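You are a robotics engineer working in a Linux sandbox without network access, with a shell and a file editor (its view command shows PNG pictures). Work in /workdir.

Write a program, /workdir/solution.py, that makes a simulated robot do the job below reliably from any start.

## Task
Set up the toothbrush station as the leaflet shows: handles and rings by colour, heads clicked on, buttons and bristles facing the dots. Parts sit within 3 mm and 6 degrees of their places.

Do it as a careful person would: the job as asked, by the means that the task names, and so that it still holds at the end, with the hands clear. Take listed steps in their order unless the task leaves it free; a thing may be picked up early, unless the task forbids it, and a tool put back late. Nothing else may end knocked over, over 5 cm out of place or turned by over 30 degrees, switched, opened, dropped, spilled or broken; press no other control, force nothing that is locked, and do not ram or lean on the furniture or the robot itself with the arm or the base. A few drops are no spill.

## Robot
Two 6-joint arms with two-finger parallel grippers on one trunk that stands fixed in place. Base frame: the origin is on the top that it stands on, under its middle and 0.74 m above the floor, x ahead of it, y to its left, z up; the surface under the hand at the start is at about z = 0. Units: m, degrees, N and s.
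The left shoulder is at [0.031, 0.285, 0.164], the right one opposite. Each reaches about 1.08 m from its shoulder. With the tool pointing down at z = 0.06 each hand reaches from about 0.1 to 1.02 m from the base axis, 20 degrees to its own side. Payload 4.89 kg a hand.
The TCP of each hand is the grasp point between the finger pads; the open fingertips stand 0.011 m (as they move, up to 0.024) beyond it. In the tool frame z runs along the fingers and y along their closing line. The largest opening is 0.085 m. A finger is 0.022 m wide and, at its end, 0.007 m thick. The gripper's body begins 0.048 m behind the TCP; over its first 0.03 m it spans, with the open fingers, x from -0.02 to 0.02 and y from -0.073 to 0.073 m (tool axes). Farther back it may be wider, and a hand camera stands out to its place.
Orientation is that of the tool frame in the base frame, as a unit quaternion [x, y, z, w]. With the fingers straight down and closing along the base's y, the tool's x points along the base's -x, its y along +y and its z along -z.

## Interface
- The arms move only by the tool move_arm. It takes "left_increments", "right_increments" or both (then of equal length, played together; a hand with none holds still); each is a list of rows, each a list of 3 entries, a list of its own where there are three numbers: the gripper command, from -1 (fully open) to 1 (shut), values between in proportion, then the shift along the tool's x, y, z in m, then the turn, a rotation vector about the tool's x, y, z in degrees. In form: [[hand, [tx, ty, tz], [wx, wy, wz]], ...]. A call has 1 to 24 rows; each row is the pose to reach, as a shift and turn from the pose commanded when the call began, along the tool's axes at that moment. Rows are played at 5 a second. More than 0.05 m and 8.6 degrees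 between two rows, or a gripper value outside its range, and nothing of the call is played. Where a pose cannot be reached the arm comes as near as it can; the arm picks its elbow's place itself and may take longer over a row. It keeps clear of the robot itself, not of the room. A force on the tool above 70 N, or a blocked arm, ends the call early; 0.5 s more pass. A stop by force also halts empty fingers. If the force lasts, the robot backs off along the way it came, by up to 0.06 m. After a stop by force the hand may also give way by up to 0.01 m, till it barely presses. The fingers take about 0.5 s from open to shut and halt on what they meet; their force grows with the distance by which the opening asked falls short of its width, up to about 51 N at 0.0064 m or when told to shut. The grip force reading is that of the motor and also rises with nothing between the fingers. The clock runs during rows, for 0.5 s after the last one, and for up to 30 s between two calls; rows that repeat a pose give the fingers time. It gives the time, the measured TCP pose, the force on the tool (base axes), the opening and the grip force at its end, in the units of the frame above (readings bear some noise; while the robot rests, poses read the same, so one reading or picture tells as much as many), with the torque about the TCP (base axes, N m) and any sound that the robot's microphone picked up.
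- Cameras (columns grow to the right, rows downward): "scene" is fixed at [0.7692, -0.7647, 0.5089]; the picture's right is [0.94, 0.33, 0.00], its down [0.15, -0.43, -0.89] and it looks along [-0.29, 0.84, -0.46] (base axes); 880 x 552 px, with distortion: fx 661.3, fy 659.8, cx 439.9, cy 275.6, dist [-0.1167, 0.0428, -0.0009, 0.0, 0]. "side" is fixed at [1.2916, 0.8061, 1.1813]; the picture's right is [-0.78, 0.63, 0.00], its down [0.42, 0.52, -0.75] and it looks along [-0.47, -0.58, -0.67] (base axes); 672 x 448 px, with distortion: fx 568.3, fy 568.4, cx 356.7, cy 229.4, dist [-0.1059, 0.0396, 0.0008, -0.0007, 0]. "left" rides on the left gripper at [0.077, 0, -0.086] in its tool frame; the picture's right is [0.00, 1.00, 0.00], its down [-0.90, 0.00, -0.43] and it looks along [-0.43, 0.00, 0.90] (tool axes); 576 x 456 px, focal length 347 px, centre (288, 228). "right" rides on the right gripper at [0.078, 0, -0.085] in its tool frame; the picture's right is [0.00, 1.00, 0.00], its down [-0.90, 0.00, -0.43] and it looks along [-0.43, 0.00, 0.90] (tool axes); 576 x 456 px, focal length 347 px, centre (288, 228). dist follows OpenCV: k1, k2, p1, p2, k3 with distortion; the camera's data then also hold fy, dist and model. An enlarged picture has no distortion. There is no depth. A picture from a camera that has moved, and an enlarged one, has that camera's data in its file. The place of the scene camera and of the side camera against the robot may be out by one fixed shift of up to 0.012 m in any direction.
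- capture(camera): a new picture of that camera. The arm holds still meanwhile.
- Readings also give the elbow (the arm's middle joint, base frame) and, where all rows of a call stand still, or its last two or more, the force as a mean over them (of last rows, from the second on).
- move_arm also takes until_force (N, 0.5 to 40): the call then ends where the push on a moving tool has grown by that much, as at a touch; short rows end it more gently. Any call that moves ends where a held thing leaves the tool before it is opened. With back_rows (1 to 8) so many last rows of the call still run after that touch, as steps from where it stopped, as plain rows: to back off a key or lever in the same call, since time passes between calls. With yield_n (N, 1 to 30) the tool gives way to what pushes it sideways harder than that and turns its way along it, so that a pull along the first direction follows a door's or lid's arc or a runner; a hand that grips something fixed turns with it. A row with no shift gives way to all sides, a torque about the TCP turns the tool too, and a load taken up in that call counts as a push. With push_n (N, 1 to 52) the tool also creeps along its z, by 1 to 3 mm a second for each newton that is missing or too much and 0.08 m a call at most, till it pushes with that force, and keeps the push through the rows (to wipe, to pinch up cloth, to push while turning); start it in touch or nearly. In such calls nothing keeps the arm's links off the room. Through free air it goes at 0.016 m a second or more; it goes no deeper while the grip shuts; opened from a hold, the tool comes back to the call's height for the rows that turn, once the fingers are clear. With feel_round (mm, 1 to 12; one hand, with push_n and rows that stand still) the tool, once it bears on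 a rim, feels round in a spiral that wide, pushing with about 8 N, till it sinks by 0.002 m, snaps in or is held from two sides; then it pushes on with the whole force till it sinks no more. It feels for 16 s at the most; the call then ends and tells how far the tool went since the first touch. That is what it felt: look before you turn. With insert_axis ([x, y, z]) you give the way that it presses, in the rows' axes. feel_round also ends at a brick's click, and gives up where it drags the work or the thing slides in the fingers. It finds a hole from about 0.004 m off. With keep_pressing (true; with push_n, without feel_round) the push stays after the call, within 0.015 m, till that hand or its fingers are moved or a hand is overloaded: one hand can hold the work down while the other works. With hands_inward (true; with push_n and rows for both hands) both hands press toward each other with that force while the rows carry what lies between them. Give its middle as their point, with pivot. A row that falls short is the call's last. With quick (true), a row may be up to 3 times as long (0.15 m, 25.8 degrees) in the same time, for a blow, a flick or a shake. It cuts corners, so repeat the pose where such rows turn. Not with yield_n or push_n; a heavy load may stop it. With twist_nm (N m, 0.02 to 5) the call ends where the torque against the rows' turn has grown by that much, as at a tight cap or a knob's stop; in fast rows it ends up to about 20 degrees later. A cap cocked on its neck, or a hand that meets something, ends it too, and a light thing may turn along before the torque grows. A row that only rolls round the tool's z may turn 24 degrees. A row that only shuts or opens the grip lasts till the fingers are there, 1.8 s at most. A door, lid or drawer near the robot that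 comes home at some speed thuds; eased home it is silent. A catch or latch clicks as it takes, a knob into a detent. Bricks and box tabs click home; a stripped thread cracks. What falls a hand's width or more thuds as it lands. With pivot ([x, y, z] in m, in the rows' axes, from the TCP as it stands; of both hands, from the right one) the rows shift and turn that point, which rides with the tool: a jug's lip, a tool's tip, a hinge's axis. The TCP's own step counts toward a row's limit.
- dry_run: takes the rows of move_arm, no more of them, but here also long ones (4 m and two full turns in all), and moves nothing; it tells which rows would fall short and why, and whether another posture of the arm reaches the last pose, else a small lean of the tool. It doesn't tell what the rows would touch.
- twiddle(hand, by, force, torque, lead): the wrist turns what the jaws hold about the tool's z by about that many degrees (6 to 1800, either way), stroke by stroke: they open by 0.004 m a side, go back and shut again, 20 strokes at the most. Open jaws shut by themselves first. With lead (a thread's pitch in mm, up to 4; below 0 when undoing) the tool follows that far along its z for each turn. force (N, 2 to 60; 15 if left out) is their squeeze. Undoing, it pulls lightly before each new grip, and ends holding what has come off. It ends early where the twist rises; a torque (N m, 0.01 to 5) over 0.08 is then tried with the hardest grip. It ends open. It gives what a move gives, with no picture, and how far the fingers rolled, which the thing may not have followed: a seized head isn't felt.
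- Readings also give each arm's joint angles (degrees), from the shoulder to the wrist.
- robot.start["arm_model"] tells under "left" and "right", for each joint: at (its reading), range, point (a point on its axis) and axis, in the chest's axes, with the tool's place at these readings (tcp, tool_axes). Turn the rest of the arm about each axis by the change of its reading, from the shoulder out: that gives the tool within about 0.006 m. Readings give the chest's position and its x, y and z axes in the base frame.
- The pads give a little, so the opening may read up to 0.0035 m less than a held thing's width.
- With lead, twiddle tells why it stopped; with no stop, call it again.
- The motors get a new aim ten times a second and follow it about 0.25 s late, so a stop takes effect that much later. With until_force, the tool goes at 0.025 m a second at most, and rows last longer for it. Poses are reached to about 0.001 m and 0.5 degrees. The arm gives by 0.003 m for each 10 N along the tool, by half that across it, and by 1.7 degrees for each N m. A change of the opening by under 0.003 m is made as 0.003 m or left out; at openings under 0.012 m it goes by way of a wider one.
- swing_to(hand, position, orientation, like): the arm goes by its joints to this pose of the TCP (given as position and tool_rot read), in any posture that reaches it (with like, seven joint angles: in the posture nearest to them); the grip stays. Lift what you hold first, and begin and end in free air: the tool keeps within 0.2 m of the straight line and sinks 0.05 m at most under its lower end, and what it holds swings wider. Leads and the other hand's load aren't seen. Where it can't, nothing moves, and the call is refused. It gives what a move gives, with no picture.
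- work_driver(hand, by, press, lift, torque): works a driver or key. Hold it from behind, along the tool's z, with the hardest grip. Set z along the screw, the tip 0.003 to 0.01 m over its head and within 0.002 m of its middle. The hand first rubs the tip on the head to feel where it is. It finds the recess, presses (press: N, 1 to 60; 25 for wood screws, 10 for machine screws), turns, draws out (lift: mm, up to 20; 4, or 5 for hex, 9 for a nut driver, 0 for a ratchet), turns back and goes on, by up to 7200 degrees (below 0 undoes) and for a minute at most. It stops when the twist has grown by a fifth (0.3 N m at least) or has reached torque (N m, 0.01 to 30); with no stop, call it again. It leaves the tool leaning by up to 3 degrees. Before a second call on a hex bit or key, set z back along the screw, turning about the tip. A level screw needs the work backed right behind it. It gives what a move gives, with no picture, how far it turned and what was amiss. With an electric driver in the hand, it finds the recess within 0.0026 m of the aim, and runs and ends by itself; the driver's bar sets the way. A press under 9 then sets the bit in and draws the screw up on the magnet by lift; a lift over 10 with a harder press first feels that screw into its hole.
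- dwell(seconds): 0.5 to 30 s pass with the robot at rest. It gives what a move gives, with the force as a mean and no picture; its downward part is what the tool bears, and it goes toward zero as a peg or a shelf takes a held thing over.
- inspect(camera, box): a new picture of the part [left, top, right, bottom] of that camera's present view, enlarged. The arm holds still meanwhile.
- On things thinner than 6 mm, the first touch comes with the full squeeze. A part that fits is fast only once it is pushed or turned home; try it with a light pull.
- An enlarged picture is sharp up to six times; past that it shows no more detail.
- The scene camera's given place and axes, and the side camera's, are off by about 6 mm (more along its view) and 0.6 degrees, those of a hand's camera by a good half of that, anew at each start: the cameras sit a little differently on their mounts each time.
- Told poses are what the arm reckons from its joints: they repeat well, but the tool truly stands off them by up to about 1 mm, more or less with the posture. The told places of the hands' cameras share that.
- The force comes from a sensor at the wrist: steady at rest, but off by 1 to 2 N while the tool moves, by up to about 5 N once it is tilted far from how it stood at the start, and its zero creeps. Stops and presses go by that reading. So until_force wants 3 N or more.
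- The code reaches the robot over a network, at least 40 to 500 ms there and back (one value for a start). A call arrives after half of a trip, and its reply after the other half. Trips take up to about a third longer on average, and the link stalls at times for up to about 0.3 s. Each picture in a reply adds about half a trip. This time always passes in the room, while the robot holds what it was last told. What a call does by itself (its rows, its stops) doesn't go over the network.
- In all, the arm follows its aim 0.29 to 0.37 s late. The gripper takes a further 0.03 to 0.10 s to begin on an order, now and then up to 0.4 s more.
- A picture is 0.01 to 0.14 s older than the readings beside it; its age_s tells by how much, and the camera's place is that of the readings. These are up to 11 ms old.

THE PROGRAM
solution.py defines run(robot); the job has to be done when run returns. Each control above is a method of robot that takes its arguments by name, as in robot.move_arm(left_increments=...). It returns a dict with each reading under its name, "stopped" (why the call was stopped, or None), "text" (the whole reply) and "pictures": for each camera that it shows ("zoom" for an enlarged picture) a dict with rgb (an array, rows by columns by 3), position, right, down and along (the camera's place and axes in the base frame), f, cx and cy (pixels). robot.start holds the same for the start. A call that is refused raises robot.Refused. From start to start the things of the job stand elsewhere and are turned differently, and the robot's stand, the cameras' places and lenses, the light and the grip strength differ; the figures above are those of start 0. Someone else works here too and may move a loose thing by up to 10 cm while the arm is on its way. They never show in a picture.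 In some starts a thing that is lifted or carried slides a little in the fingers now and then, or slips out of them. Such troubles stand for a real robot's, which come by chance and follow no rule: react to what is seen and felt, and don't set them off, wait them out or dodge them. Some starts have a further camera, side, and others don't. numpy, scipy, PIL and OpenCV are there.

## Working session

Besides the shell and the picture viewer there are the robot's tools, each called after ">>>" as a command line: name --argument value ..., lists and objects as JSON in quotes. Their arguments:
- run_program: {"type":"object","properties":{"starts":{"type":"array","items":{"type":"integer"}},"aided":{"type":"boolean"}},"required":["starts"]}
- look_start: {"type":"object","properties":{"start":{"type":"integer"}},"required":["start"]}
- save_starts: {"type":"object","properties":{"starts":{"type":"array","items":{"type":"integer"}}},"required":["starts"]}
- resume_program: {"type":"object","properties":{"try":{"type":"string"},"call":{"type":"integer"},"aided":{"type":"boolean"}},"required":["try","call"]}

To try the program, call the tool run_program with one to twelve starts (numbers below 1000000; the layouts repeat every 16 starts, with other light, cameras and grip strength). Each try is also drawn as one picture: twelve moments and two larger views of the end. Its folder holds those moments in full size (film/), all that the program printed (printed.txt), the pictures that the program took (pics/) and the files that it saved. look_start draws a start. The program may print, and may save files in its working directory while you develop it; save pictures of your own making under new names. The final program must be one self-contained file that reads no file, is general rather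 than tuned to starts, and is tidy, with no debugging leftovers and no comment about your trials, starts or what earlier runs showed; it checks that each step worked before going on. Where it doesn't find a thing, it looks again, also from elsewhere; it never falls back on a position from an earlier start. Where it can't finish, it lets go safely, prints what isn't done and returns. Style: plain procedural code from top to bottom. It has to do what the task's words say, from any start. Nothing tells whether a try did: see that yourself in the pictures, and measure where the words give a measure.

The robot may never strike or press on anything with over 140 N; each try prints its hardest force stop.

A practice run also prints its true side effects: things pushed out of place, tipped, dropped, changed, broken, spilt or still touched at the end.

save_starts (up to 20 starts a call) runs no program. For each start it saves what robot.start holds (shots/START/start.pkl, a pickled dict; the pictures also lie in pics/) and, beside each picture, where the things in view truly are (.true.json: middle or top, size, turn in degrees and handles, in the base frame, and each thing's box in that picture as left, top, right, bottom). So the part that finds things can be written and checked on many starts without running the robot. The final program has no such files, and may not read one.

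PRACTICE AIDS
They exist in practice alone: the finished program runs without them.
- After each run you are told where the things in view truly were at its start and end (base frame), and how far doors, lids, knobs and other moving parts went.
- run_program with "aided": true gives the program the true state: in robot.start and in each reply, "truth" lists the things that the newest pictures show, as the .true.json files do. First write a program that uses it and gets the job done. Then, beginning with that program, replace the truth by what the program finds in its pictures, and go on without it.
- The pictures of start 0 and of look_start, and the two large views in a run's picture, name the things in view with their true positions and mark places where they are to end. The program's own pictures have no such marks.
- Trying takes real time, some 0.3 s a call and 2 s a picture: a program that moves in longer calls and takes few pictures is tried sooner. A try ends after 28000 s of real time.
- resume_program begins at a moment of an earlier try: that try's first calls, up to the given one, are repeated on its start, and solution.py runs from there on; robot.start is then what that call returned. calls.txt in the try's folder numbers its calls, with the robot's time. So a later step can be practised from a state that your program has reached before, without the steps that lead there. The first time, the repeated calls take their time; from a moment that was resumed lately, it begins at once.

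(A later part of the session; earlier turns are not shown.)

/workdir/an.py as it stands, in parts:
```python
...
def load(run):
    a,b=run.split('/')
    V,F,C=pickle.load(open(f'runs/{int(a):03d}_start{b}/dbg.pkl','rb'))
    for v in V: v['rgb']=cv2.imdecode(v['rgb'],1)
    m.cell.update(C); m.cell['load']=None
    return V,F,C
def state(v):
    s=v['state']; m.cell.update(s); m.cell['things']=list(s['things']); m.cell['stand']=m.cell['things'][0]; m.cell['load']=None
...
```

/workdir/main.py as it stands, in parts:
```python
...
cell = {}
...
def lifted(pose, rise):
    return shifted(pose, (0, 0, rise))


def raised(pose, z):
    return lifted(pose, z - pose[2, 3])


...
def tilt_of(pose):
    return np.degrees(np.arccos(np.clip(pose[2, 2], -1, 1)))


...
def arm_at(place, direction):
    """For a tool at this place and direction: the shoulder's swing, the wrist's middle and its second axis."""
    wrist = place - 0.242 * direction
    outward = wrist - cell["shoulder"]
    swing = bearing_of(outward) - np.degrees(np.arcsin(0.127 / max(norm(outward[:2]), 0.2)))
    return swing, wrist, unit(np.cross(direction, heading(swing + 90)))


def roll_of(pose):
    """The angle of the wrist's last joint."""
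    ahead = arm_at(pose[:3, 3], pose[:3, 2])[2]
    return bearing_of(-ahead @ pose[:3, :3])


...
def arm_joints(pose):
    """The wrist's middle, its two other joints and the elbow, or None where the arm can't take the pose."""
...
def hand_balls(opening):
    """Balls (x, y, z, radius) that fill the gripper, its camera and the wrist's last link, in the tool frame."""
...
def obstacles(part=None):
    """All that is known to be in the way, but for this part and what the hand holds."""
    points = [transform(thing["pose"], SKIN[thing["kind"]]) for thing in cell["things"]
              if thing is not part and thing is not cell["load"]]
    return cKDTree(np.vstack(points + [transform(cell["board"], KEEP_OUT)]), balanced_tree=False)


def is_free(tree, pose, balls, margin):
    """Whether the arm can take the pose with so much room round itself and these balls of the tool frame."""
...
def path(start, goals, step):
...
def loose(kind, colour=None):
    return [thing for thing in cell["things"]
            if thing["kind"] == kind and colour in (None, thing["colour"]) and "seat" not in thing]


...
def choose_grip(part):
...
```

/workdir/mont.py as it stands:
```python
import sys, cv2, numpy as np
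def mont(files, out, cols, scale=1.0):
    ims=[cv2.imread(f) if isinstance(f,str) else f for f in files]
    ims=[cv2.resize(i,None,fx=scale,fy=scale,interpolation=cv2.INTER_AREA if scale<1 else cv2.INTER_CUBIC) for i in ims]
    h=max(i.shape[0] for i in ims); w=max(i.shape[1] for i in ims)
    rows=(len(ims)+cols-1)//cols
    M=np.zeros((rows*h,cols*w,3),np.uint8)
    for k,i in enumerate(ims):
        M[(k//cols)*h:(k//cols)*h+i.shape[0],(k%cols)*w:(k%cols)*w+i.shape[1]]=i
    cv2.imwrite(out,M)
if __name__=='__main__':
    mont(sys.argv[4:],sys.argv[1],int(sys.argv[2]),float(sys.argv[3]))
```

```bash
cd /workdir && cat src/e_parts.py src/f_hand.py
```

```text
# ---------------------------------------------------------------- finding the loose parts

def loose(kind, colour=None):
    return [thing for thing in cell["things"]
            if thing["kind"] == kind and colour in (None, thing["colour"]) and "seat" not in thing]


def patches(view, kind, colour):
    """The pixels of each patch of the colour that could be such a part and that nothing known explains."""
    above_all = {"kind": kind, "colour": colour, "pose": upright(view["camera"][:3, 3])}
    explained = blind(view, above_all) | paint(view, solids_of(cell["stand"])[-4:], 2)
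    mask = (colour_map(view, colour) > 0.5).astype(np.uint8) & (1 - explained)
    count, labels, stats, middles = cv2.connectedComponentsWithStats(mask)
    side_area, found = 2 * RADIUS[kind] * max(2 * RADIUS[kind], HEIGHT[kind]), []
    for k in range(1, count):
        place = backproject(view, middles[k], 0.03)
        if on_board(place, 0.08) and 0.08 < stats[k, cv2.CC_STAT_AREA] * pixel_size(view, place) ** 2 / side_area < 2:
            found.append(np.argwhere(labels == k)[:, ::-1])
    return found


def standing_guesses(view, kind, pixels):
    levels = (BOARD_Z, PEG_Z, DECK_Z) if kind == "ring" else (BOARD_Z, DECK_Z)
    yaws = yaw_of(cell["stand"]["pose"]) + np.arange(0, 360, 30 if kind == "head" else 360)
    return [raised(upright(backproject(view, pixels.mean(0), level + share * HEIGHT[kind]), yaw), level)
            for level, share, yaw in product(levels, (0.3, 0.45, 0.6), yaws)]


def lying_guesses(view, kind, pixels):
    guesses = []
    for level in (BOARD_Z, DECK_Z, RIM_Z):
        points = backproject(view, pixels, level + RADIUS[kind])
        long_way = bearing_of(np.linalg.eigh(np.cov(points[:, :2].T))[1][:, 1])
        turns = range(0, 180, 20) if kind == "ring" else (0, 180)
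        shares, slopes = ((0.5,), (0,)) if kind == "ring" else ((0.3, 0.4, 0.5), (0, 0.25, -0.25))
        for turn, share, slope in product(turns, shares, slopes):
            axis = unit(heading(long_way + turn) + (0, 0, slope))
            guesses.append(from_axes(points.mean(0) - share * HEIGHT[kind] * axis, UP, axis))
    return guesses


def fit_loose(views, part, pose):
    """Fit a guess freely; if it then nearly stands on the board, a peg or the stand, set it right on that."""
    kind = part["kind"]
    spin = 20 * (kind == "head" and not is_lying(pose))
    pose = fit(views, part, pose, (8, 8, 8, 6, 6, spin), 0.008, HEIGHT[kind] / 2)[0]
    middle = middle_of(dict(part, pose=pose))
    x, y, _ = transform(inv(cell["stand"]["pose"]), middle)
    levels = [DECK_Z] if abs(x) < 0.04 and abs(y) < 0.125 else [BOARD_Z * on_board(middle)] + [PEG_Z] * (kind == "ring")
    level = min(levels, key=lambda z: abs(z - pose[2, 3]))
    if tilt_of(pose) < (20 if kind == "ring" else 5) and abs(level - pose[2, 3]) < 0.008:
        pose = fit(views, part, upright((*middle[:2], level), yaw_of(pose)), (4, 4, 0, 0, 0, spin))[0]
    return pose


def explain(views, view, kind, colour, pixels):
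    """The part that fits a patch best, standing or lying, and its score."""
    part = {"kind": kind, "colour": colour, "pose": upright(backproject(view, pixels.mean(0), BOARD_Z))}
    masks, best = [blind(other, part) for other in views], (0.0, part)
    for guesses in (standing_guesses, lying_guesses):
        guess = max(guesses(view, kind, pixels), key=lambda pose: overlap(views, masks, part, pose))
        found = dict(part, pose=fit_loose(views, part, guess))
        score = overlap(views, [blind(other, found) for other in views], found, found["pose"])
        if score - 0.05 * is_lying(found["pose"]) > best[0] and on_board(middle_of(found), 0.03):
            best = score, found
        if best[0] > 0.7:
            break
    return best


def spot_parts(views, kind, colour, count):
    """Note up to so many more parts of this kind and colour that the pictures show."""
    sightings = [(view, pixels) for view in views for pixels in patches(view, kind, colour)]
    found = []
    for view, pixels in sorted(sightings, key=lambda sighting: -len(sighting[1]))[:40]:
        sure = paint(view, [solid for score, part in found if score > 0.6 for solid in solids_of(part)], 3)
        if sample(sure, pixels).mean() < 0.5:
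            found.append(explain(views, view, kind, colour, pixels))
    chosen = []
    for score, part in sorted(found, key=lambda entry: -entry[0]):
        if score > 0.4 and all(norm(middle_of(part) - middle_of(other)) > 0.014 for other in chosen):
            chosen.append(part)
    cell["things"] += chosen[:count]
    return chosen[:count]


def count_of(kind, colour=None):
    kinds = {"handle": ("handle", "ringed"), "ring": ("ring", "ringed"), "head": ("head",)}[kind]
    return sum(thing["kind"] in kinds and colour in (None, thing["colour"]) for thing in cell["things"])


def survey(wanted_kind, wanted_colour):
    """Look along the board for the stand and all loose parts; from further sides while one that matters is missing."""
    first = len(cell["things"]) == 1
    for thing in [thing for kind in HEIGHT for thing in loose(kind)]:
        forget(thing)
    cell["opening"] = FULL_OPENING
    for bearing in (180, 0, 90, -90):
        views = []
        for y in (0.24, 0.12, 0, -0.12, -0.24):
            stand_off(transform(cell["board"], (0, y, 0)), yaw_of(cell["board"]) + bearing, 17, 0.33)
            views.append(look())
        if bearing == 180:
            stand = stand_from_dots(views, cell["stand"]["pose"], 0.012)
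            set_stand(find_stand() if stand is None else stand)
            if first:
                find_board(views)
        for kind, colour in [*product(("handle", "ring"), COLOURS), ("head", "white")]:
            missing = (4 if kind == "head" else 1) - count_of(kind, colour)
            for part in spot_parts(views, kind, colour, missing) if missing > 0 else []:
                if first and tilt_of(part["pose"]) < 1:
                    cell["things"].append({"kind": HOLDER[kind], "colour": "", "pose": raised(part["pose"], BOARD_Z)})
        if loose(wanted_kind, wanted_colour) and count_of("handle") == 4:
            break


def is_on_holder(part):
    return tilt_of(part["pose"]) < 1 and any(norm((holder["pose"] - part["pose"])[:2, 3]) < 0.003
                                             for holder in loose(HOLDER[part["kind"]]))


def look_closer(part):
    """Find a part anew in enlarged pictures from both its sides."""
    points, views = np.vstack(solids_of(part)), []
    across = bearing_of(part["pose"][:3, 2]) + 90 if is_lying(part["pose"]) else yaw_of(cell["board"]) + 90
    for bearing in (across, across + 180):
        stand_off(points.mean(0), bearing, 24)
        views.append(look(points, 0.025))
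    forget(part)
    found = spot_parts(views, part["kind"], part["colour"], 1)
    require(found, "it isn't where it was seen")
    return found[0]


# ---------------------------------------------------------------- picking up and putting down

def grip_on(kind, height, lean=0.0, side=0):
    """The tool's pose in a part's frame: the jaws close along its y, with their tips at this height.

    The hand leans toward the part's x; its camera is on that side too, or with side 180 on the other.
    """
    return frame((0, 0, height), (0, lean, 0)) @ downward((0, 0, 0), side + 180) @ frame((0, 0, -tip_of(WIDTH[kind])))


def grips_for(part):
    """Ways to grip a part, the handiest first: its pose, spun to suit, and the tool's pose in that frame."""
    kind, pose = part["kind"], part["pose"]
    if is_lying(pose):
        pose = from_axes(pose[:3, 3], UP, pose[:3, 2])
        return [(spun(pose, spin), shifted(grip_on(kind, LYING_TIPS_AT[kind], lean, side), (back, 0, 0)))
                for (lean, side), spin, back in product(((45, 0), (60, 180), (35, 0), (90, 0), (90, 180)),
                                                        (0, 15, -15), (-0.002, 0, 0.002))]
    spins, sides = ((0,), (0, 180)) if kind == "head" else (WATCH_FROM[kind] + np.arange(-180, 180, 15), (0,))
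    options = sorted(product(spins, sides, (0, 12, 24, 36, -12, -24)),
                     key=lambda o: abs(o[0] - WATCH_FROM[kind]) / 15 + o[1] / 10 + max(o[2], -2 * o[2]))
    return [(spun(pose, spin), grip_on(kind, TIPS_AT[kind] + PAD_HALF * abs(np.sin(np.radians(lean))), lean, side))
            for spin, side, lean in options]


def has_room(tree, goal, opening, margin):
    """Whether the open hand can come straight down to the goal."""
    balls = hand_balls(opening)
    return all(is_free(tree, lifted(goal, rise), balls, margin) for rise in (0, 0.01, 0.025, 0.045, 0.07, 0.1, 0.14))


def choose_grip(part):
    tree, grips = obstacles(part), grips_for(part)
    for margin, narrower in ((0.005, 0.0), (0.002, 0.004), (0.0005, 0.007)):
        for pose, grip in grips:
            if has_room(tree, pose @ grip, OPENING[part["kind"]] - narrower, margin):
                part["pose"], cell["opening"] = pose, OPENING[part["kind"]] - narrower
                return grip
    raise RuntimeError("there is no room to grip it")


def close_at(goal, expected):
    require(move(goal, step=0.005, until_force=6), "the fingers met something")
    settle(goal)
    set_opening(0.0)
    require(abs(width() - expected) < 0.003, "the fingers didn't close on it as they should")


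def release():
    """Open the fingers and take the hand straight up."""
    cell["load"] = None
    if cell["opening"] == 0:
        set_opening(min(FULL_OPENING, max(0.03, width() + 0.015)))
    move(raised(cell["aim"], max(CRUISE_Z, cell["aim"][2, 3] + 0.04)))


def pick(part):
    """Look at a part from just above it, grip it, lift it and see how it hangs."""
    kind, lying = part["kind"], is_lying(part["pose"])
    grip = choose_grip(part)
    rise = 0.04 if lying else HEIGHT[kind] - TIPS_AT[kind] + 0.016

    def hover():
        return shifted(part["pose"] @ grip, rise * (UP if lying else part["pose"][:3, 2]))

    travel(hover())
    for _ in range(3):
        view = look(np.vstack(solids_of(part)))
        slack = (0, 4, 4, 4, 0, 0) if lying else (5, 5, 0, 0, 0, 20 * (kind == "head"))
        pose, quality = fit([view], part, part["pose"], slack, 0.006, HEIGHT[kind] / 2)
        require(quality > 0.4 and overlap([view], [blind(view, part)], part, pose) > 0.3, "it isn't where it was seen")
        change, part["pose"] = inv(part["pose"]) @ pose, pose
        require(arm_joints(hover()), "it is out of reach")
        require(move(hover()), "the arm was stopped on its way")
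        if norm(change[:3, 3]) < 0.004 and norm(turn_of(change)) < 8:
            break
    close_at(part["pose"] @ grip, 2 * RADIUS[kind] if lying else WIDTH[kind])
    held = inv(tool_pose()) @ part["pose"]
    cell.update(load=part, held=shifted(held, (0, -held[1, 3], 0)), gripped=width())
    require(move(lifted(cell["aim"], 0.04), step=0.01), "it can't be lifted")
    check_hold(look(np.vstack(solids_of(part)), 0.015))


def check_hold(view):
    """Measure how the part lies in the fingers: it may have slid or turned there."""
    part, expected = cell["load"], view["tool"] @ cell["held"]
    pivot = HEIGHT[part["kind"]] / 2
    slides = np.arange(0, HEIGHT[part["kind"]] / 4, 0.007)
    fits = [fit([view], part, lifted(expected, -slide), (3, 1, 4, 1, 5, 0), 0.005, pivot) for slide in slides]
    pose, quality = fits[int(np.argmax([quality + 0.03 * (k == 0) for k, (_, quality) in enumerate(fits)]))]
    steady, steady_quality = fit([view], part, expected, (1.5, 1.5, 0, 0, 0, 0), 0.003)
    if steady_quality > quality - 0.05:
        pose, quality = steady, steady_quality
    require(quality > 0.3, "it can't be made out in the fingers")
    part["pose"], cell["held"] = pose, inv(view["tool"]) @ pose


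def lower(goal, start, beyond):
    """Line up so far above the goal, then go down until something is touched, at most so far beyond it."""
    if move(lifted(goal, start), step=0.005, until_force=5):
        settle(goal)
        move(raised(cell["aim"], goal[2, 3] - beyond), step=0.002, until_force=4)


def set_down():
    """Stand what is held on a free spot of the board; if the grip doesn't allow that, lay it there."""
    part, tree, grip = cell["load"], obstacles(), inv(cell["held"])
    kind, board = part["kind"], cell["board"]
    spots = transform(board, lattice(np.arange(-0.07, 0.07, 0.01), np.arange(-0.2, 0.27, 0.02)).reshape(-1, 3))
    room = np.minimum(tree.query(spots + 0.01 * UP)[0], 0.05) - 0.03 * norm(spots - middle_of(part), axis=1)
    spots = spots[np.argsort(-room)[:40]]
    overhang = -min(0, transform(grip, hand_balls(width())[:, :3])[:, 2].min())
    yaws = sorted(range(0, 360, 30), key=lambda yaw: abs(roll_of(upright(spots[0], yaw) @ grip) - roll_of(cell["aim"])))
    poses = [upright(spot + (overhang + 0.003) * UP, yaw) for spot, yaw in product(spots, yaws)]
    poses += [from_axes(spot + (RADIUS[kind] + 0.004) * UP - HEIGHT[kind] / 2 * board[:3, 1], UP, board[:3, 1])
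              for spot in spots]
    for pose in poses:
        if has_room(tree, pose @ grip, OPENING[kind], 0.01) and tree.query(transform(pose, SKIN[kind]))[0].min() > 0.015:
            travel(lifted(pose @ grip, 0.04))
            check_hold(look(np.vstack(solids_of(part)), 0.015))
            lower(pose @ inv(cell["held"]), 0.008, 0.006)
            return release()
    raise RuntimeError("there is no room to put it down")


def fetch(kind, colour, attempt):
    """Get a part into the fingers the right way up; one that lies is stood up first."""
    parts = sorted(loose(kind, colour), key=lambda part: (is_lying(part["pose"]), part["pose"][1, 3]))
    require(parts, "it can't be found")
    part = parts[attempt // 2 % len(parts)]
    for _ in range(4):
        part = part if is_on_holder(part) else look_closer(part)
        pick(part)
        if not is_lying(part["pose"]):
            return
        set_down()
    raise RuntimeError("it doesn't stay standing")
```

```bash
cd /workdir && cat src/g_job.py debug.py an.py
```

```text
# ---------------------------------------------------------------- fitting the parts

def fitted(index, *kinds):
    return next((thing for thing in cell["things"] if thing.get("seat") == index and thing["kind"] in kinds), None)


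def handle_in(index):
    return fitted(index, "handle", "ringed")


def seat_of(index, kind):
    """Where a part belongs: a handle in its socket, a ring or head on the handle as that stands."""
    stand = cell["stand"]["pose"]
    base = stand @ frame(SOCKETS[index]) if kind == "handle" else handle_in(index)["pose"]
    return upright(transform(base, (0, 0, SEAT_HEIGHT[kind])), yaw_of(stand))


def find_handle(view, index, slack=(3, 3, 0, 0.3, 0.3, 0)):
    """Measure where a handle stands in its socket; if it doesn't, that brush is begun anew."""
    handle = handle_in(index)
    pose, quality = fit([view], handle, handle["pose"], slack, 0.004, 0.1)
    if quality < 0.4 or norm((pose - seat_of(index, "handle"))[:3, 3]) > 0.005:
        for thing in [thing for thing in cell["things"] if thing.get("seat") == index]:
            del thing["seat"]
        handle["kind"] = "handle"
        cell["done"] -= {(kind, index) for kind in HEIGHT}
        raise RuntimeError("the handle isn't in its socket")
    handle["pose"] = pose


def choose_turn(index, kind):
    """How to turn the held part on its seat so that the hand has room; a head has hardly any choice."""
    tree = obstacles(handle_in(index))
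    turns = (0, -1, 1, -2, 2, -3, 3) if kind == "head" else sorted(range(-180, 180, 15), key=abs)
    for margin, turn in product((0.005, 0.001), WATCH_FROM[kind] + np.array(turns)):
        if has_room(tree, spun(seat_of(index, kind), turn) @ inv(cell["held"]), OPENING[kind], margin):
            return turn
    raise RuntimeError("the hand has no room at its place")


def press(limit):
    """Push down in short steps until the head snaps on or the force passes the limit, then ease off."""
    lowest = cell["aim"][2, 3] - 0.02
    for _ in range(16):
        if cell["snapped"] or cell["reply"]["right_contact_force"][2] > limit or tool_pose()[2, 3] < lowest:
            break
        play([lifted(cell["aim"], -0.0015), lifted(cell["aim"], -0.003)])
    play([raised(cell["aim"], tool_pose()[2, 3] - 0.001)] * 2)


def goes_on(seat, turn):
    """Lower the held part to its seat; False if it lands on an edge instead."""
    part = cell["load"]
    kind, cell["snapped"] = part["kind"], False
    lower(spun(seat, turn) @ inv(cell["held"]), ENTRY[kind] + 0.005, 0.004)
    if kind != "head":
        return part["pose"][2, 3] - seat[2, 3] < ENTRY[kind] / 2
    press(15)
    if part["pose"][2, 3] - seat[2, 3] > 0.0155:
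        check_hold(look(np.vstack(solids_of(part))))
        if part["pose"][2, 3] - seat[2, 3] > 0.0155:
            return False
    press(55)
    part["clicked"] = cell["snapped"]
    return True


def fit_on(index):
    """Carry the held part behind the row to its seat, line it up by eye and put it on."""
    part = cell["load"]
    kind = part["kind"]
    turn = choose_turn(index, kind)

    def hover():
        return lifted(spun(seat_of(index, kind), turn), HOVER[kind]) @ inv(cell["held"])

    travel(raised(shifted(hover(), -0.075 * cell["stand"]["pose"][:3, 0]), cell["aim"][2, 3]), descend=False)
    if kind == "handle":
        stand = stand_from_dots([look(transform(cell["stand"]["pose"], DOTS), 0.02)], cell["stand"]["pose"], 0.006)
        require(stand is not None, "the stand isn't where it was seen")
        set_stand(stand)
    for aside in ((0, 0), (0, 0), (1, 0), (-1, 0), (0, 1), (0, -1)):
        travel(hover())
        seat = seat_of(index, kind)
        view = look(np.vstack(solids_of(part) + [transform(seat, [(0, 0, -0.04 * (kind != "handle"))])]), 0.015)
        check_hold(view)
        if kind != "handle":
            find_handle(view, index)
        seat = seat_of(index, kind)
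        if goes_on(shifted(seat, np.array([*aside, 0]) * RADIUS[kind] / 6), turn):
            release()
            part.update(pose=seat, seat=index)
            if kind == "ring":
                forget(part)
                handle_in(index)["kind"] = "ringed"
            return
    raise RuntimeError("it doesn't go on")


# ---------------------------------------------------------------- checking and finishing

def front_view(index, top):
    """A picture of a brush from the side of the dots, from its button up to this height."""
    pose = seat_of(index, "handle")
    stand_off(transform(pose, (0, 0, top - 0.04)), yaw_of(pose), 33, 0.13 + top)
    return look(transform(pose, [(0, 0, 0.04), (0, 0, top)]), 0.02)


def button_angle(view, handle):
    """By how much the button is turned from the dots, or None if it doesn't show."""
    pale = pale_map(view, handle["colour"], handle["pose"])

    def contrast(pose):
        face, band = (sample(pale, project(view, transform(pose, points))) for points in (BUTTON_FACE, BUTTON_BAND))
        return face.mean() - band.mean()

    facing = bearing_of((view["camera"] - handle["pose"])[:3, 3]) - yaw_of(handle["pose"])
    guess = max((lifted(spun(handle["pose"], facing + turn), rise)
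                 for turn, rise in product(range(-66, 67, 2), (-0.002, 0, 0.002))), key=contrast)
    pose, quality = fit([view], handle, guess, (0, 0, 1.5, 0, 0, 10), 0.002, kind="button")
    return wrap(yaw_of(pose) - yaw_of(cell["stand"]["pose"])) if contrast(guess) > 0.45 and quality > 0.35 else None


def regrip(index, kind, pose, turns):
    """Grip a part where it sits, turned the first way that leaves room for all these turns; returns the tool's poses."""
    tree = obstacles(fitted(index, "head") if kind == "head" else handle_in(index))
    for side in (WATCH_FROM[kind], WATCH_FROM[kind] + 180):
        goals = [spun(pose, side + turn) @ grip_on(kind, TIPS_AT[kind]) for turn in turns]
        if all(has_room(tree, goal, OPENING[kind], 0.002) for goal in goals):
            cell["opening"] = OPENING[kind]
            travel(lifted(goals[0], 0.085 if kind == "handle" else 0.04))
            close_at(goals[0], WIDTH[kind])
            return goals
    raise RuntimeError("there is no room to grip it")


def finish_handle(index):
    """Turn the handle in its socket until its button faces the dot; False if it isn't in the socket."""
    for handle in loose("handle", cell["colours"][index]):
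        if norm((handle["pose"] - seat_of(index, "handle"))[:3, 3]) < 0.004:
            handle.update(pose=upright(handle["pose"][:3, 3], yaw_of(cell["stand"]["pose"])), seat=index)
    if not handle_in(index):
        return False
    for allowed in (2, 2, 2, 2, 2, 3, 4):
        view = front_view(index, HEIGHT["handle"])
        find_handle(view, index)
        angle = button_angle(view, handle_in(index))
        if angle is not None and abs(angle) < allowed:
            return True
        stroke = 90 if angle is None else -angle
        require(move(*regrip(index, "handle", handle_in(index)["pose"], np.linspace(-0.5, 0.5, 3) * stroke)[1:]),
                "it doesn't turn")
        release()
    raise RuntimeError("its button doesn't face the dot")


def finish_ring(index):
    """See that the ring lies on the handle's shoulder, and centre it if it is stuck above; False if it isn't there."""
    handle = handle_in(index)
    for turn in (40, -40, None):
        view = front_view(index, HEIGHT["handle"])
        find_handle(view, index, (0, 3, 0, 0.3, 0, 0))
        pose = from_axes(handle["pose"][:3, 3], (view["camera"] - handle["pose"])[:3, 3], handle["pose"][:3, 2])
        covered, proud = (sample(colour_map(view, handle["colour"]), project(view, transform(pose, points))).mean()
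                          for points in (COLLAR_WALL, OVER_RING))
        handle["kind"] = "ringed" if max(covered, proud) > 0.5 else "handle"
        if handle["kind"] == "handle":
            return False
        if proud < 0.4:
            return finish_handle(index)
        require(turn, "it doesn't lie on the handle's shoulder")
        regrip(index, "ring", seat_of(index, "ring"), [turn])
        release()


def finish_head(index):
    """See that the head is on and faces the dot, and press it home if it hasn't clicked; False if it isn't there."""
    seat = seat_of(index, "head")
    if not fitted(index, "head"):
        cell["things"].append({"kind": "head", "colour": "white", "pose": seat, "seat": index, "clicked": False})
    head = fitted(index, "head")
    for pressed in (False, True):
        view = front_view(index, SEAT_HEIGHT["head"] + HEIGHT["head"])
        fits = [fit([view], head, lifted(seat, rise), (0.3, 1.5, 3, 0.5, 0, 10), 0.003) for rise in (0, 0.006, 0.012)]
        head["pose"] = max(fits, key=lambda entry: entry[1])[0]
        if overlap([view], [blind(view, head)], head, head["pose"]) < 0.35:
            forget(head)
            return False
        if head["clicked"] or (pressed and head["pose"][2, 3] - seat[2, 3] < 0.0025):
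            require(abs(wrap(yaw_of(head["pose"]) - yaw_of(seat))) < 6, "its bristles don't face the dot")
            return True
        require(not pressed, "it doesn't click on")
        regrip(index, "head", head["pose"], [0])
        cell["snapped"] = False
        press(55)
        head["clicked"] = cell["snapped"]
        release()


# ---------------------------------------------------------------- the job

def do_step(kind, index, attempt):
    """Fit one part. After a failure it may have come to sit in its place, so that is looked at first."""
    finish = {"handle": finish_handle, "ring": finish_ring, "head": finish_head}[kind]
    colour = "white" if kind == "head" else cell["colours"][index]
    if cell["unsure"] or not loose(kind, colour):
        survey(kind, colour)
        cell["unsure"] = False
    if attempt == 0 or not finish(index):
        fetch(kind, colour, attempt)
        fit_on(index)
        require(finish(index), "it didn't stay in its place")


def let_go():
    """After a failure: put down what is held, at worst right below, and take the hand up."""
    for put_down in (set_down, lambda: move(lifted(cell["aim"], -0.25), step=0.005, until_force=4)):
        try:
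            if cell["load"]:
                put_down()
        except (RuntimeError, cell["robot"].Refused) as trouble:
            print(f"While putting a part down: {trouble}.")
    release()


def next_step(attempts):
    """The first step in the leaflet's order that is still to do and can be done."""
    for (before, kind), index in product(zip((None, *HEIGHT), HEIGHT), (3, 2, 1, 0)):
        ready = before is None or (before, index) in cell["done"]
        if ready and (kind, index) not in cell["done"] and attempts[kind, index] < ATTEMPTS:
            return kind, index
    return None


def run(robot):
    stand = {"kind": "stand", "colour": "white", "pose": upright((0.5, 0, DECK_Z))}
    cell.update(robot=robot, reply=robot.start, stand=stand, things=[stand], colours=[None] * 4, done=set(), unsure=True,
                load=None, opening=FULL_OPENING, snapped=False, gain=np.ones(3, np.float32), blue=0.2)
    mount = inv(tool_pose()) @ camera_pose(robot.start["pictures"]["right"])
    cell.update(aim=tool_pose(), told_mount=mount, mount=mount,
                shoulder=np.add(robot.start["chest position"], robot.start["arm_model"]["right"]["point"][0]),
                least_swing=min(robot.start["right_joint angles"][0], -6))
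    park_left_hand()

    for turned in (0, 20, -20):
        try:
            calibrate(turned)
            break
        except (RuntimeError, robot.Refused) as trouble:
            print(f"While looking at the stand: {trouble}.")
    else:
        print("Nothing is done: the stand could not be measured.")
        return

    attempts = dict.fromkeys(product(HEIGHT, range(4)), 0)
    while step := next_step(attempts):
        attempts[step] += 1
        try:
            do_step(*step, attempts[step] - 1)
            cell["done"].add(step)
        except (RuntimeError, robot.Refused) as trouble:
            print(f"The {step[0]} of the {cell['colours'][step[1]]} brush: {trouble}.")
            cell["unsure"] = True
            let_go()

    move(raised(cell["aim"], 0.38))
    left = [f"the {kind} of the {cell['colours'][index]} brush" for kind, index in attempts
            if (kind, index) not in cell["done"]]
    print(f"Not done: {', '.join(left)}." if left else "The station is set up.")


# ======== practice-only logging ========
import pickle as _pk, time as _time, sys as _sys
_log = open("dbg.txt", "w")
_fits, _views = [], []
def _p(*a):
    print(*a, file=_log, flush=True)
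def _ps(T):
    return "[%.1f %.1f %.1f] yaw %.1f tilt %.1f" % (*(T[:3, 3] * 1e3), yaw_of(T), tilt_of(T))
_make_view, _fit, _play, _run, _require, _explain, _move = make_view, fit, play, run, require, explain, move
def _snap():
    return {k: ([dict(t) for t in v] if k == "things" else dict(v) if k == "stand" else v) for k, v in cell.items()
            if k in ("things", "stand", "board", "colours", "blue", "gain", "mount", "told_mount", "held", "shoulder", "least_swing")}
def make_view(picture):
    v = _make_view(picture); v["id"] = len(_views); v["truth"] = cell.get("_truth"); v["state"] = _snap(); _views.append(v)
    v["who"] = _sys._getframe(2).f_code.co_name
    if len(_views) > 12: _views[-12]["maps"].clear()
    return v
_NAME = {"handle": "toothbrush handle", "ringed": "toothbrush handle", "ring": "marker ring", "head": "brush head"}
def _truth_near(views, kind, T):
    mid = transform(T, (0.002 * (kind == "head"), 0, HEIGHT.get(kind, 0.151) / 2))
    ts = [t for v in views[::-1] for t in (v.get("truth") or []) if t["name"] == _NAME[kind]]
    if not ts: return ""
    t = min(ts, key=lambda t: norm(np.array(t["centre"]) - mid))
    return "| err %s dyaw %.1f tilt %s" % (np.round((mid - t["centre"]) * 1e3, 1), wrap(yaw_of(T) - t["yaw"] + 90), t["tilt"])
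def fit(views, part, pose, slack, *a, **k):
    T, q = _fit(views, part, pose, slack, *a, **k)
    f = _sys._getframe(1)
    who = f.f_code.co_name if f.f_code.co_name[0] != "<" else f.f_back.f_code.co_name
    _fits.append((who, [v["id"] for v in views], dict(part), pose, slack, a, k, T, q))
    D = inv(pose) @ T
    if who != "fit_loose":
        _p("  fit#%d %s v%s %s %s q=%.2f %s d=%s r=%s %s" % (len(_fits) - 1, who, [v["id"] for v in views], k.get("kind", part["kind"]), part["colour"], q, _ps(T), np.round(D[:3, 3] * 1e3, 1), np.round(turn_of(D), 1), _truth_near(views, part["kind"], T)))
    return T, q
def explain(views, view, kind, colour, pixels):
    s, part = _explain(views, view, kind, colour, pixels)
    _p("  explain v%d %s %s n=%d score=%.2f %s %s" % (view["id"], kind, colour, len(pixels), s, _ps(part["pose"]), _truth_near(views, kind, part["pose"]) if s > 0.3 else ""))
    return s, part
def require(c, trouble):
    if not c: _p("!! FAIL", _sys._getframe(1).f_code.co_name, trouble)
    _require(c, trouble)
def play(poses, **o):
    try:
        return _play(poses, **o)
    except RuntimeError as e:
        _p("!! FAIL play", e); raise
    finally:
        r = cell["reply"]
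        extra = [l[:70] for l in r["text"].split("\n") if not l.startswith(("left_", "right_", "chest", "time", "left joints", "right joints"))]
        _p("  t%.0f %s lean %.0f roll %.0f sw %.0f F%s w%.1f %s %s" % (r["time"], np.round(np.array(r["right_position"]) * 1e3, 1), 180 - tilt_of(tool_pose()), r["right_joint angles"][6], r["right_joint angles"][0], r["right_contact_force"], r["right_width"] * 1e3, o or "", extra or ""))
_DROPS = __DROPS__
_count = {}
def move(*goals, **o):
    part = cell["load"]
    f = _sys._getframe(1)
    if part and f.f_code.co_name == "travel" and f.f_back.f_code.co_name == "fit_on":
        _count[part["kind"]] = n = _count.get(part["kind"], 0) + 1
        rnd = np.random.default_rng(int(1e4 * cell["robot"].start["right_position"][0]) * 100 + n + 30 * len(part["kind"]))
        if rnd.random() < _DROPS.get(part["kind"], 0) and _count.get("x" + part["kind"], 0) < 2:
            _count["x" + part["kind"]] = _count.get("x" + part["kind"], 0) + 1
            poses = path(cell["aim"], goals, 0.02)
            poses = poses[:max(2, int(len(poses) * rnd.uniform(0.2, 1)))]
            for k in range(0, len(poses) - 3, 20): play(poses[k:min(k + 20, len(poses) - 3)])
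            _p("** INJECTED DROP", part["kind"], part["colour"]); print("injected drop", part["kind"], part["colour"])
            cell["load"], cell["opening"] = None, 0.06
            play(poses[-3:]); forget(part); cell["opening"] = 0.0
            raise RuntimeError("it slipped out of the fingers")
    return _move(*goals, **o)
def _trace(name):
    f = globals()[name]
    def g(*a, **k):
        _p(">", name, *[x for x in a if isinstance(x, (str, int))], "cpu %.0f" % _time.process_time())
        out = f(*a, **k)
        if out is not None:
            _p("<", name, _ps(out) if isinstance(out, np.ndarray) and out.shape == (4, 4) else out if isinstance(out, (bool, str, float, int, np.bool_, np.number)) else "")
        return out
    globals()[name] = g
for _n in ("calibrate", "find_stand", "survey", "look_closer", "pick", "choose_grip", "set_down", "fit_on", "choose_turn", "goes_on", "button_angle", "regrip",
           "finish_handle", "finish_ring", "finish_head", "do_step", "let_go", "stand_from_dots"):
    _trace(_n)
class _Spy:
    def __init__(s, r): s.r = r
    def __getattr__(s, n):
        f = getattr(s.r, n)
        if n not in ("capture", "inspect"): return f
        def g(**k):
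            out = f(**k); cell["_truth"] = out.get("truth"); return out
        return g
def run(robot):
    try:
        _run(_Spy(robot))
    finally:
        D = inv(cell["told_mount"]) @ cell["mount"]; _p("mount", np.round(D[:3, 3] * 1e3, 2), np.round(turn_of(D), 2), cell["gain"], cell["blue"])
        _p("cpu", _time.process_time())
        for v in _views:
            v["maps"] = {}; v["rgb"] = cv2.imencode(".jpg", v["rgb"], [cv2.IMWRITE_JPEG_QUALITY, 97, cv2.IMWRITE_JPEG_SAMPLING_FACTOR, cv2.IMWRITE_JPEG_SAMPLING_FACTOR_444])[1]
        _pk.dump((_views, _fits, _snap()), open("dbg.pkl", "wb"))
import pickle, numpy as np, cv2, sys
import main as m
from mont import mont
def load(run):
    a,b=run.split('/')
    V,F,C=pickle.load(open(f'runs/{int(a):03d}_start{b}/dbg.pkl','rb'))
    for v in V: v['rgb']=cv2.imdecode(v['rgb'],1)
    m.cell.update(C); m.cell['load']=None
    return V,F,C
def state(v):
    s=v['state']; m.cell.update(s); m.cell['things']=list(s['things']); m.cell['stand']=m.cell['things'][0]; m.cell['load']=None
def same(part):
    """the thing in the present state that stands for this part"""
    c=[t for t in m.cell['things'] if t['kind']==part['kind'] and t['colour']==part['colour']]
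    t=min(c,key=lambda t:np.linalg.norm(t['pose'][:3,3]-part['pose'][:3,3])) if c else None
    return t if t is not None and np.linalg.norm(t['pose'][:3,3]-part['pose'][:3,3])<0.03 else part
def bgr(v): return np.ascontiguousarray(v['rgb'][...,::-1])
def draw(v,kind,T,col=(0,0,255),im=None):
    im=bgr(v) if im is None else im
    for p in {'button':[m.BUTTON]}.get(kind) or m.PIECES[kind]:
        h=cv2.convexHull(m.project(v,m.transform(T,p)).astype(np.float32))
        cv2.polylines(im,[np.round(h*16).astype(np.int32)],True,col,1,cv2.LINE_AA,4)
    return im
def label(im,t):
    cv2.putText(im,t,(4,18),0,0.6,(0,0,0),3); cv2.putText(im,t,(4,18),0,0.6,(255,255,255),1); return im
def show_fits(run,ids,out='m1.png',cols=4,scale=0.75):
    V,F,C=load(run); ims=[]
    for i in ids:
        who,vs,part,p0,slack,a,k,T,q=F[i]; kind=k.get('kind',part['kind'])
        for j in vs: ims.append(label(draw(V[j],kind,T),f'#{i} v{j} {who} {kind} q={q:.2f}'))
    mont(ims,out,cols,scale)
def show_views(run,ids,out='m1.png',cols=4,scale=0.75):
    V,F,C=load(run); mont([label(bgr(V[j]),f'v{j} {V[j].get("who","")}') for j in ids],out,cols,scale)
```

```bash
cd /workdir && ls runs | tail -30 | tr '\n' ' '; grep -n "FAIL" runs/012_start3/dbg.txt | awk -F'FAIL' '{print $2}' | sort | uniq -c; grep -n "no free way" runs/012_start3/printed.txt | head -3; cat runs/012_start3/printed.txt | head -40
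```

```text
002_start5 003_start5 004_start0 005_start0 006_start0 007_start0 008_start0 009_start1 010_start1 011_start10 011_start11 011_start12 011_start13 011_start14 011_start2 011_start3 011_start4 011_start6 011_start7 011_start8 011_start9 012_start3       2  close_at the fingers didn't close on it as they should
      7  close_at the fingers met something
      7  do_step it didn't stay in its place
      6  fetch it can't be found
      1  pick it isn't where it was seen
      1  play it slipped out of the fingers
27:The head of the pink brush: there is no free way for the arm.
28:The head of the pink brush: there is no free way for the arm.
29:The head of the pink brush: there is no free way for the arm.
The ring of the purple brush: it didn't stay in its place.
The ring of the yellow brush: it didn't stay in its place.
The ring of the pink brush: it didn't stay in its place.
The ring of the pink brush: its button doesn't face the dot.
The ring of the teal brush: it didn't stay in its place.
The head of the purple brush: it didn't stay in its place.
The head of the purple brush: the handle isn't in its socket.
While putting a part down: it slipped out of the fingers.
The handle of the purple brush: the fingers met something.
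The handle of the purple brush: the fingers met something.
The handle of the purple brush: the fingers met something.
The ring of the purple brush: it can't be found.
The ring of the purple brush: it can't be found.
The ring of the purple brush: it can't be found.
The ring of the purple brush: it can't be found.
The ring of the purple brush: it can't be found.
The ring of the purple brush: it can't be found.
The head of the yellow brush: it didn't stay in its place.
The head of the yellow brush: the fingers didn't close on it as they should.
The head of the yellow brush: the fingers met something.
The head of the yellow brush: the fingers met something.
The head of the yellow brush: the fingers didn't close on it as they should.
The head of the yellow brush: it isn't where it was seen.
The head of the yellow brush: the fingers met something.
The head of the yellow brush: the fingers met something.
The head of the pink brush: it didn't stay in its place.
The head of the pink brush: there is no free way for the arm.
The head of the pink brush: there is no free way for the arm.
The head of the pink brush: there is no free way for the arm.
The head of the pink brush: there is no free way for the arm.
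The head of the pink brush: there is no free way for the arm.
The head of the pink brush: there is no free way for the arm.
The head of the pink brush: there is no free way for the arm.
The head of the teal brush: there is no free way for the arm.
The head of the teal brush: there is no free way for the arm.
The head of the teal brush: there is no free way for the arm.
The head of the teal brush: there is no free way for the arm.
The head of the teal brush: there is no free way for the arm.
The head of the teal brush: there is no free way for the arm.
The head of the teal brush: there is no free way for the arm.
```

```bash
cd /workdir && for d in runs/011_start*; do echo $d; grep -i -B3 "snap" $d/dbg.txt | grep -o "F\[[^]]*\]" | awk -F, '{print $3}' | tr -d ']' | tr '\n' ' '; echo; done
```

```text
runs/011_start10
 13.9  17.6  21.8  20.0  9.5  13.4  17.5  16.1  14.0  18.8  23.5  20.6 
runs/011_start11
 23.5  26.7  32.0  30.3  19.0  24.1  27.6  26.6  19.7  22.4  27.9  26.4  10.4  15.1  19.4  18.2 
runs/011_start12
 18.7  23.6  27.0  26.2  15.0  18.4  23.5  21.5  14.8  19.9  23.6  22.0  15.8  20.5  24.8  22.2 
runs/011_start13
 13.0  16.9  21.1  20.1  13.9  18.0  22.7  21.2  15.0  18.9  23.2  21.2 
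runs/011_start14
 9.3  12.6  16.6  15.7  5.3  8.2  13.4  10.5  5.4  9.3  14.0  11.9  18.9  23.0  28.1  25.8 
runs/011_start2

runs/011_start3
 18.9  23.4  26.7  25.1  14.6  18.6  19.2  20.1  7.7  11.4  15.5  14.8  11.7  15.9  19.7  16.8 
runs/011_start4
 21.2  25.4  31.4  27.9 
runs/011_start6
 14.4  18.7  23.6  19.7  11.2  15.5  17.1  17.9  16.3  20.1  25.0  21.8 
runs/011_start7
 14.9  18.7  23.0  21.2  11.1  15.9  20.2  18.0  16.1  20.4  25.4  23.8 
runs/011_start8
 19.5  22.9  27.2  25.2  10.7  14.3  17.7  15.4  12.0  15.3  19.0  18.0  15.6  20.0  25.1  24.1 
runs/011_start9
 9.3  14.2  17.3  15.0  20.5  24.7  30.1  28.0  16.2  20.4  24.2  23.2 
```

```bash
cd /workdir && tail -150 runs/012_start3/dbg.txt | grep -v "explain" | cut -c1-200 | head -70; grep -n "do_step head 1 [01]" runs/012_start3/dbg.txt
```

```text
  t4324 [602.9 143.7 319.8] lean 0 roll -146 sw 36 F[0.6, 0.6, -2.0] w30.0  ['hardest press of base, trunk or arm so far: 80 N', 'stops so far: 4']
> do_step head 0 5 cpu 300
> survey head white cpu 300
  t4330 [472.  121.5 330.2] lean 0 roll 20 sw 41 F[0.5, 1.3, -2.3] w85.2  ['hardest press of base, trunk or arm so far: 80 N', 'stops so far: 4']
  t4332 [455.  118.6 330.2] lean 0 roll 41 sw 42 F[-0.1, 1.3, -2.6] w85.2  ['hardest press of base, trunk or arm so far: 80 N', 'stops so far: 4']
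  t4334 [456.5  -1.7 329.6] lean 0 roll 32 sw 33 F[0.1, 1.2, -2.9] w85.2  ['hardest press of base, trunk or arm so far: 80 N', 'stops so far: 4']
  t4337 [ 458.  -121.4  329.6] lean 0 roll 20 sw 21 F[0.3, 0.3, -1.9] w85.2  ['hardest press of base, trunk or arm so far: 80 N', 'stops so far: 4']
  t4339 [ 460.3 -241.2  329.6] lean 0 roll 6 sw 6 F[0.1, 1.4, -2.0] w85.2  ['hardest press of base, trunk or arm so far: 80 N', 'stops so far: 4']
  t4342 [ 459.8 -340.6  329.9] lean 0 roll -24 sw -8 F[0.2, 1.8, -1.8] w85.2  ['hardest press of base, trunk or arm so far: 80 N', 'stops so far: 4']
> stand_from_dots cpu 301
< stand_from_dots [535.2 -119.0 24.0] yaw 1.1 tilt 0.0
> finish_head 0 cpu 307
  t4355 [ 602.7 -235.5  339.6] lean 0 roll 155 sw 5 F[-0.1, 1.0, -2.3] w85.2  ['hardest press of base, trunk or arm so far: 80 N', 'stops so far: 4']
  t4356 [ 614.1 -226.7  339.9] lean 0 roll 170 sw 6 F[-0.1, 0.2, -2.4] w85.2  ['hardest press of base, trunk or arm so far: 80 N', 'stops so far: 4']
  fit#2263 finish_head v[564] head white q=0.00 [532.5 -210.8 157.0] yaw 1.1 tilt 0.0 d=[0. 0. 0.] r=[ 0.  0. -0.] | err [ -0.5 -62.8  -0.5] dyaw -176.9 tilt 2
  fit#2264 finish_head v[564] head white q=0.00 [532.5 -210.8 163.0] yaw 1.1 tilt 0.0 d=[0. 0. 0.] r=[ 0.  0. -0.] | err [ -0.5 -62.8   5.5] dyaw -176.9 tilt 2
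  fit#2265 finish_head v[564] head white q=0.00 [532.5 -210.8 169.0] yaw 1.1 tilt 0.0 d=[0. 0. 0.] r=[ 0.  0. -0.] | err [ -0.5 -62.8  11.5] dyaw -176.9 tilt 2
< finish_head False
> look_closer cpu 307
  t4363 [441.4 135.8 340.7] lean 0 roll 42 sw 44 F[0.2, 0.8, -1.7] w85.2  ['hardest press of base, trunk or arm so far: 80 N', 'stops so far: 4']
  t4364 [440.8 136.2 280.7] lean 0 roll 42 sw 44 F[-0.2, 0.3, -1.1] w85.2  ['hardest press of base, trunk or arm so far: 80 N', 'stops so far: 4']
  t4371 [596.5 144.1 280.9] lean 0 roll -139 sw 36 F[-0.7, 1.3, -2.5] w85.2  ['hardest press of base, trunk or arm so far: 80 N', 'stops so far: 4']
  t4372 [602.1 144.2 280.4] lean 0 roll -146 sw 36 F[-0.6, 1.1, -1.7] w85.2  ['hardest press of base, trunk or arm so far: 80 N', 'stops so far: 4']
< look_closer 
> pick cpu 308
> choose_grip cpu 308
< choose_grip [21.2 0.0 22.3] yaw 180.0 tilt 120.0
> let_go cpu 308
  t4375 [601.9 144.3 320. ] lean 0 roll -146 sw 36 F[0.2, 0.7, -2.6] w30.0  ['hardest press of base, trunk or arm so far: 80 N', 'stops so far: 4']
> do_step head 0 6 cpu 308
> survey head white cpu 308
  t4380 [471.8 121.3 329.9] lean 0 roll 20 sw 41 F[0.4, 0.2, -2.0] w85.2  ['hardest press of base, trunk or arm so far: 80 N', 'stops so far: 4']
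  t4382 [454.6 118.3 330.3] lean 0 roll 41 sw 42 F[0.1, -0.2, -1.2] w85.2  ['hardest press of base, trunk or arm so far: 80 N', 'stops so far: 4']
  t4385 [456.6  -1.8 329.6] lean 0 roll 32 sw 33 F[-0.2, 1.6, -1.9] w85.2  ['hardest press of base, trunk or arm so far: 80 N', 'stops so far: 4']
  t4387 [ 459.1 -121.3  330.1] lean 0 roll 20 sw 21 F[0.1, 1.7, -2.6] w85.2  ['hardest press of base, trunk or arm so far: 80 N', 'stops so far: 4']
  t4390 [ 461.1 -241.4  329.6] lean 0 roll 5 sw 6 F[0.1, 1.5, -1.8] w85.2  ['hardest press of base, trunk or arm so far: 80 N', 'stops so far: 4']
  t4392 [ 460.  -341.1  329.3] lean 0 roll -24 sw -8 F[0.2, 1.1, -2.0] w85.2  ['hardest press of base, trunk or arm so far: 80 N', 'stops so far: 4']
> stand_from_dots cpu 308
< stand_from_dots [535.4 -118.8 24.0] yaw 1.0 tilt 0.0
> finish_head 0 cpu 314
  t4405 [ 602.7 -235.3  339.8] lean 0 roll 155 sw 5 F[-0.9, 0.6, -1.6] w85.2  ['hardest press of base, trunk or arm so far: 80 N', 'stops so far: 4']
  t4406 [ 614.4 -226.2  339.7] lean 0 roll 170 sw 6 F[-0.1, 0.8, -2.2] w85.2  ['hardest press of base, trunk or arm so far: 80 N', 'stops so far: 4']
  fit#2312 finish_head v[572] head white q=0.00 [532.5 -210.8 157.0] yaw 1.0 tilt 0.0 d=[0. 0. 0.] r=[ 0.  0. -0.] | err [ -0.5 -62.8  -0.5] dyaw -177.0 tilt 2
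  fit#2313 finish_head v[572] head white q=0.00 [532.5 -210.8 163.0] yaw 1.0 tilt 0.0 d=[0. 0. 0.] r=[ 0.  0. -0.] | err [ -0.5 -62.8   5.5] dyaw -177.0 tilt 2
  fit#2314 finish_head v[572] head white q=0.00 [532.5 -210.8 169.0] yaw 1.0 tilt 0.0 d=[0. 0. 0.] r=[ 0.  0. -0.] | err [ -0.5 -62.8  11.5] dyaw -177.0 tilt 2
< finish_head False
> look_closer cpu 314
  t4413 [442.4 136.5 339. ] lean 1 roll 43 sw 44 F[0.7, 0.9, -2.3] w85.2  ['hardest press of base, trunk or arm so far: 80 N', 'stops so far: 4']
  t4415 [441.9 136.  279.4] lean 0 roll 43 sw 44 F[0.3, 0.2, -1.3] w85.2  ['hardest press of base, trunk or arm so far: 80 N', 'stops so far: 4']
  t4421 [595.8 143.5 279.9] lean 0 roll -138 sw 36 F[0.0, -0.1, -1.4] w85.2  ['hardest press of base, trunk or arm so far: 80 N', 'stops so far: 4']
  t4422 [601.8 144.1 279.8] lean 0 roll -145 sw 36 F[-0.1, 0.8, -1.3] w85.2  ['hardest press of base, trunk or arm so far: 80 N', 'stops so far: 4']
< look_closer 
> pick cpu 315
> choose_grip cpu 315
< choose_grip [21.2 0.0 22.3] yaw 180.0 tilt 120.0
> let_go cpu 315
  t4425 [601.6 144.4 319.2] lean 0 roll -145 sw 36 F[-0.2, 0.5, -2.3] w30.0  ['hardest press of base, trunk or arm so far: 80 N', 'stops so far: 4']
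> do_step head 0 7 cpu 315
> survey head white cpu 315
  t4431 [472.2 121.  329.8] lean 0 roll 20 sw 41 F[0.8, 0.4, -1.5] w85.2  ['hardest press of base, trunk or arm so far: 80 N', 'stops so far: 4']
  t4433 [454.8 118.4 330.6] lean 0 roll 41 sw 42 F[1.1, 1.3, -2.1] w85.2  ['hardest press of base, trunk or arm so far: 80 N', 'stops so far: 4']
  t4436 [457.1  -1.9 330. ] lean 0 roll 32 sw 33 F[-0.5, 1.6, -2.4] w85.2  ['hardest press of base, trunk or arm so far: 80 N', 'stops so far: 4']
  t4438 [ 458.5 -121.3  329.4] lean 0 roll 20 sw 21 F[0.4, 1.6, -2.3] w85.2  ['hardest press of base, trunk or arm so far: 80 N', 'stops so far: 4']
  t4441 [ 460.5 -241.9  329.5] lean 0 roll 5 sw 6 F[-0.1, 0.8, -1.8] w85.2  ['hardest press of base, trunk or arm so far: 80 N', 'stops so far: 4']
  t4443 [ 459.9 -340.3  329.8] lean 0 roll -24 sw -8 F[-0.3, 1.3, -1.5] w85.2  ['hardest press of base, trunk or arm so far: 80 N', 'stops so far: 4']
> stand_from_dots cpu 315
< stand_from_dots [535.2 -118.9 24.0] yaw 0.9 tilt 0.0
> finish_head 0 cpu 321
  t4456 [ 597.4 -240.2  339.7] lean 0 roll 148 sw 5 F[0.4, 1.1, -1.8] w85.2  ['hardest press of base, trunk or arm so far: 80 N', 'stops so far: 4']
  t4457 [ 614.5 -226.9  339.5] lean 0 roll 170 sw 6 F[-1.4, 0.6, -1.8] w85.2  ['hardest press of base, trunk or arm so far: 80 N', 'stops so far: 4']
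2520:> do_step head 1 0 cpu 203
2616:> do_step head 1 1 cpu 210
```

```bash
cd /workdir && cat > /tmp/t1.py <<'E'
import sys; sys.path.insert(0,'/workdir')
from an import *
V,F,C=load('12/3')
print(len(V))
for v in V[-12:]: print(v['id'],v['who'])
state(V[-1]); m.cell.update(C); m.cell['stand']=m.cell['things'][0]
for t in m.cell['things']: print(t['kind'],t['colour'],t.get('seat'),np.round(t['pose'][:3,3]*1e3,1),round(m.tilt_of(t['pose']),1),np.round(t['pose'][:3,2],2))
part=m.loose('head')[0]
m.cell['opening']=0.085
grip=m.choose_grip(part)
goal=m.lifted(part['pose']@grip,0.04)
print(goal.round(3), m.roll_of(goal))
start=V[-1]['tool']
tree=m.obstacles(); balls=m.hand_balls(0.085)
for z in (0.1,0.15,0.2,0.25,0.28,0.34,0.4,0.5):
    g=m.raised(goal,z)
    print(z, m.arm_joints(g) is not None, m.is_free(tree,g,balls,0.012), m.arm_at(g[:3,3],g[:3,2])[:2])
E
python3 /tmp/t1.py
```

```text
583
571 survey
572 front_view
573 look_closer
574 look_closer
575 survey
576 survey
577 survey
578 survey
579 survey
580 front_view
581 look_closer
582 look_closer
stand white None [ 535.2 -118.9   24. ] 0.0 [0. 0. 1.]
ringed teal 0 [ 532.9 -210.    24. ] 0.4 [-0.   -0.01  1.  ]
cup  None [ 547.2 -410.6    8. ] 0.0 [0. 0. 1.]
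ringed pink 1 [ 533.7 -150.7   24. ] 0.2 [-0. -0.  1.]
cup  None [ 437.1 -412.2    8. ] 0.0 [0. 0. 1.]
ringed yellow 2 [531.1 -91.   24. ] 0.2 [-0. -0.  1.]
cup  None [ 546.  -335.2    8. ] 0.0 [0. 0. 1.]
cup  None [ 435.7 -337.     8. ] 0.0 [0. 0. 1.]
peg  None [ 393. -152.    8.] 0.0 [0. 0. 1.]
peg  None [391.3 -39.9   8. ] 0.0 [0. 0. 1.]
peg  None [ 393.7 -207.9    8. ] 0.0 [0. 0. 1.]
peg  None [392.2 -95.9   8. ] 0.0 [0. 0. 1.]
pin  None [454.5  78.1   8. ] 0.0 [0. 0. 1.]
pin  None [554.3  79.5   8. ] 0.0 [0. 0. 1.]
pin  None [453.4 153.2   8. ] 0.0 [0. 0. 1.]
pin  None [553.1 154.5   8. ] 0.0 [0. 0. 1.]
handle purple 3 [527.8 -31.   24. ] 0.4 [-0. -0.  1.]
head white None [523.3  85.1  16.8] 95.1 [-0.03  1.   -0.09]
[[-0.024  1.     0.017  0.523]
 [ 0.818  0.03  -0.574  0.109]
 [-0.574  0.    -0.819  0.076]
 [ 0.     0.     0.     1.   ]] -140.51486618040872
0.1 True True (np.float64(46.51296131942437), array([0.518455  , 0.24807163, 0.29810616]))
0.15 True True (np.float64(46.51296131942437), array([0.518455  , 0.24807163, 0.34810616]))
0.2 True True (np.float64(46.51296131942437), array([0.518455  , 0.24807163, 0.39810616]))
0.25 True True (np.float64(46.51296131942437), array([0.518455  , 0.24807163, 0.44810616]))
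0.28 False False (np.float64(46.51296131942437), array([0.518455  , 0.24807163, 0.47810616]))
0.34 False False (np.float64(46.51296131942437), array([0.518455  , 0.24807163, 0.53810616]))
0.4 False False (np.float64(46.51296131942437), array([0.518455  , 0.24807163, 0.59810616]))
0.5 False False (np.float64(46.51296131942437), array([0.518455  , 0.24807163, 0.69810616]))
```

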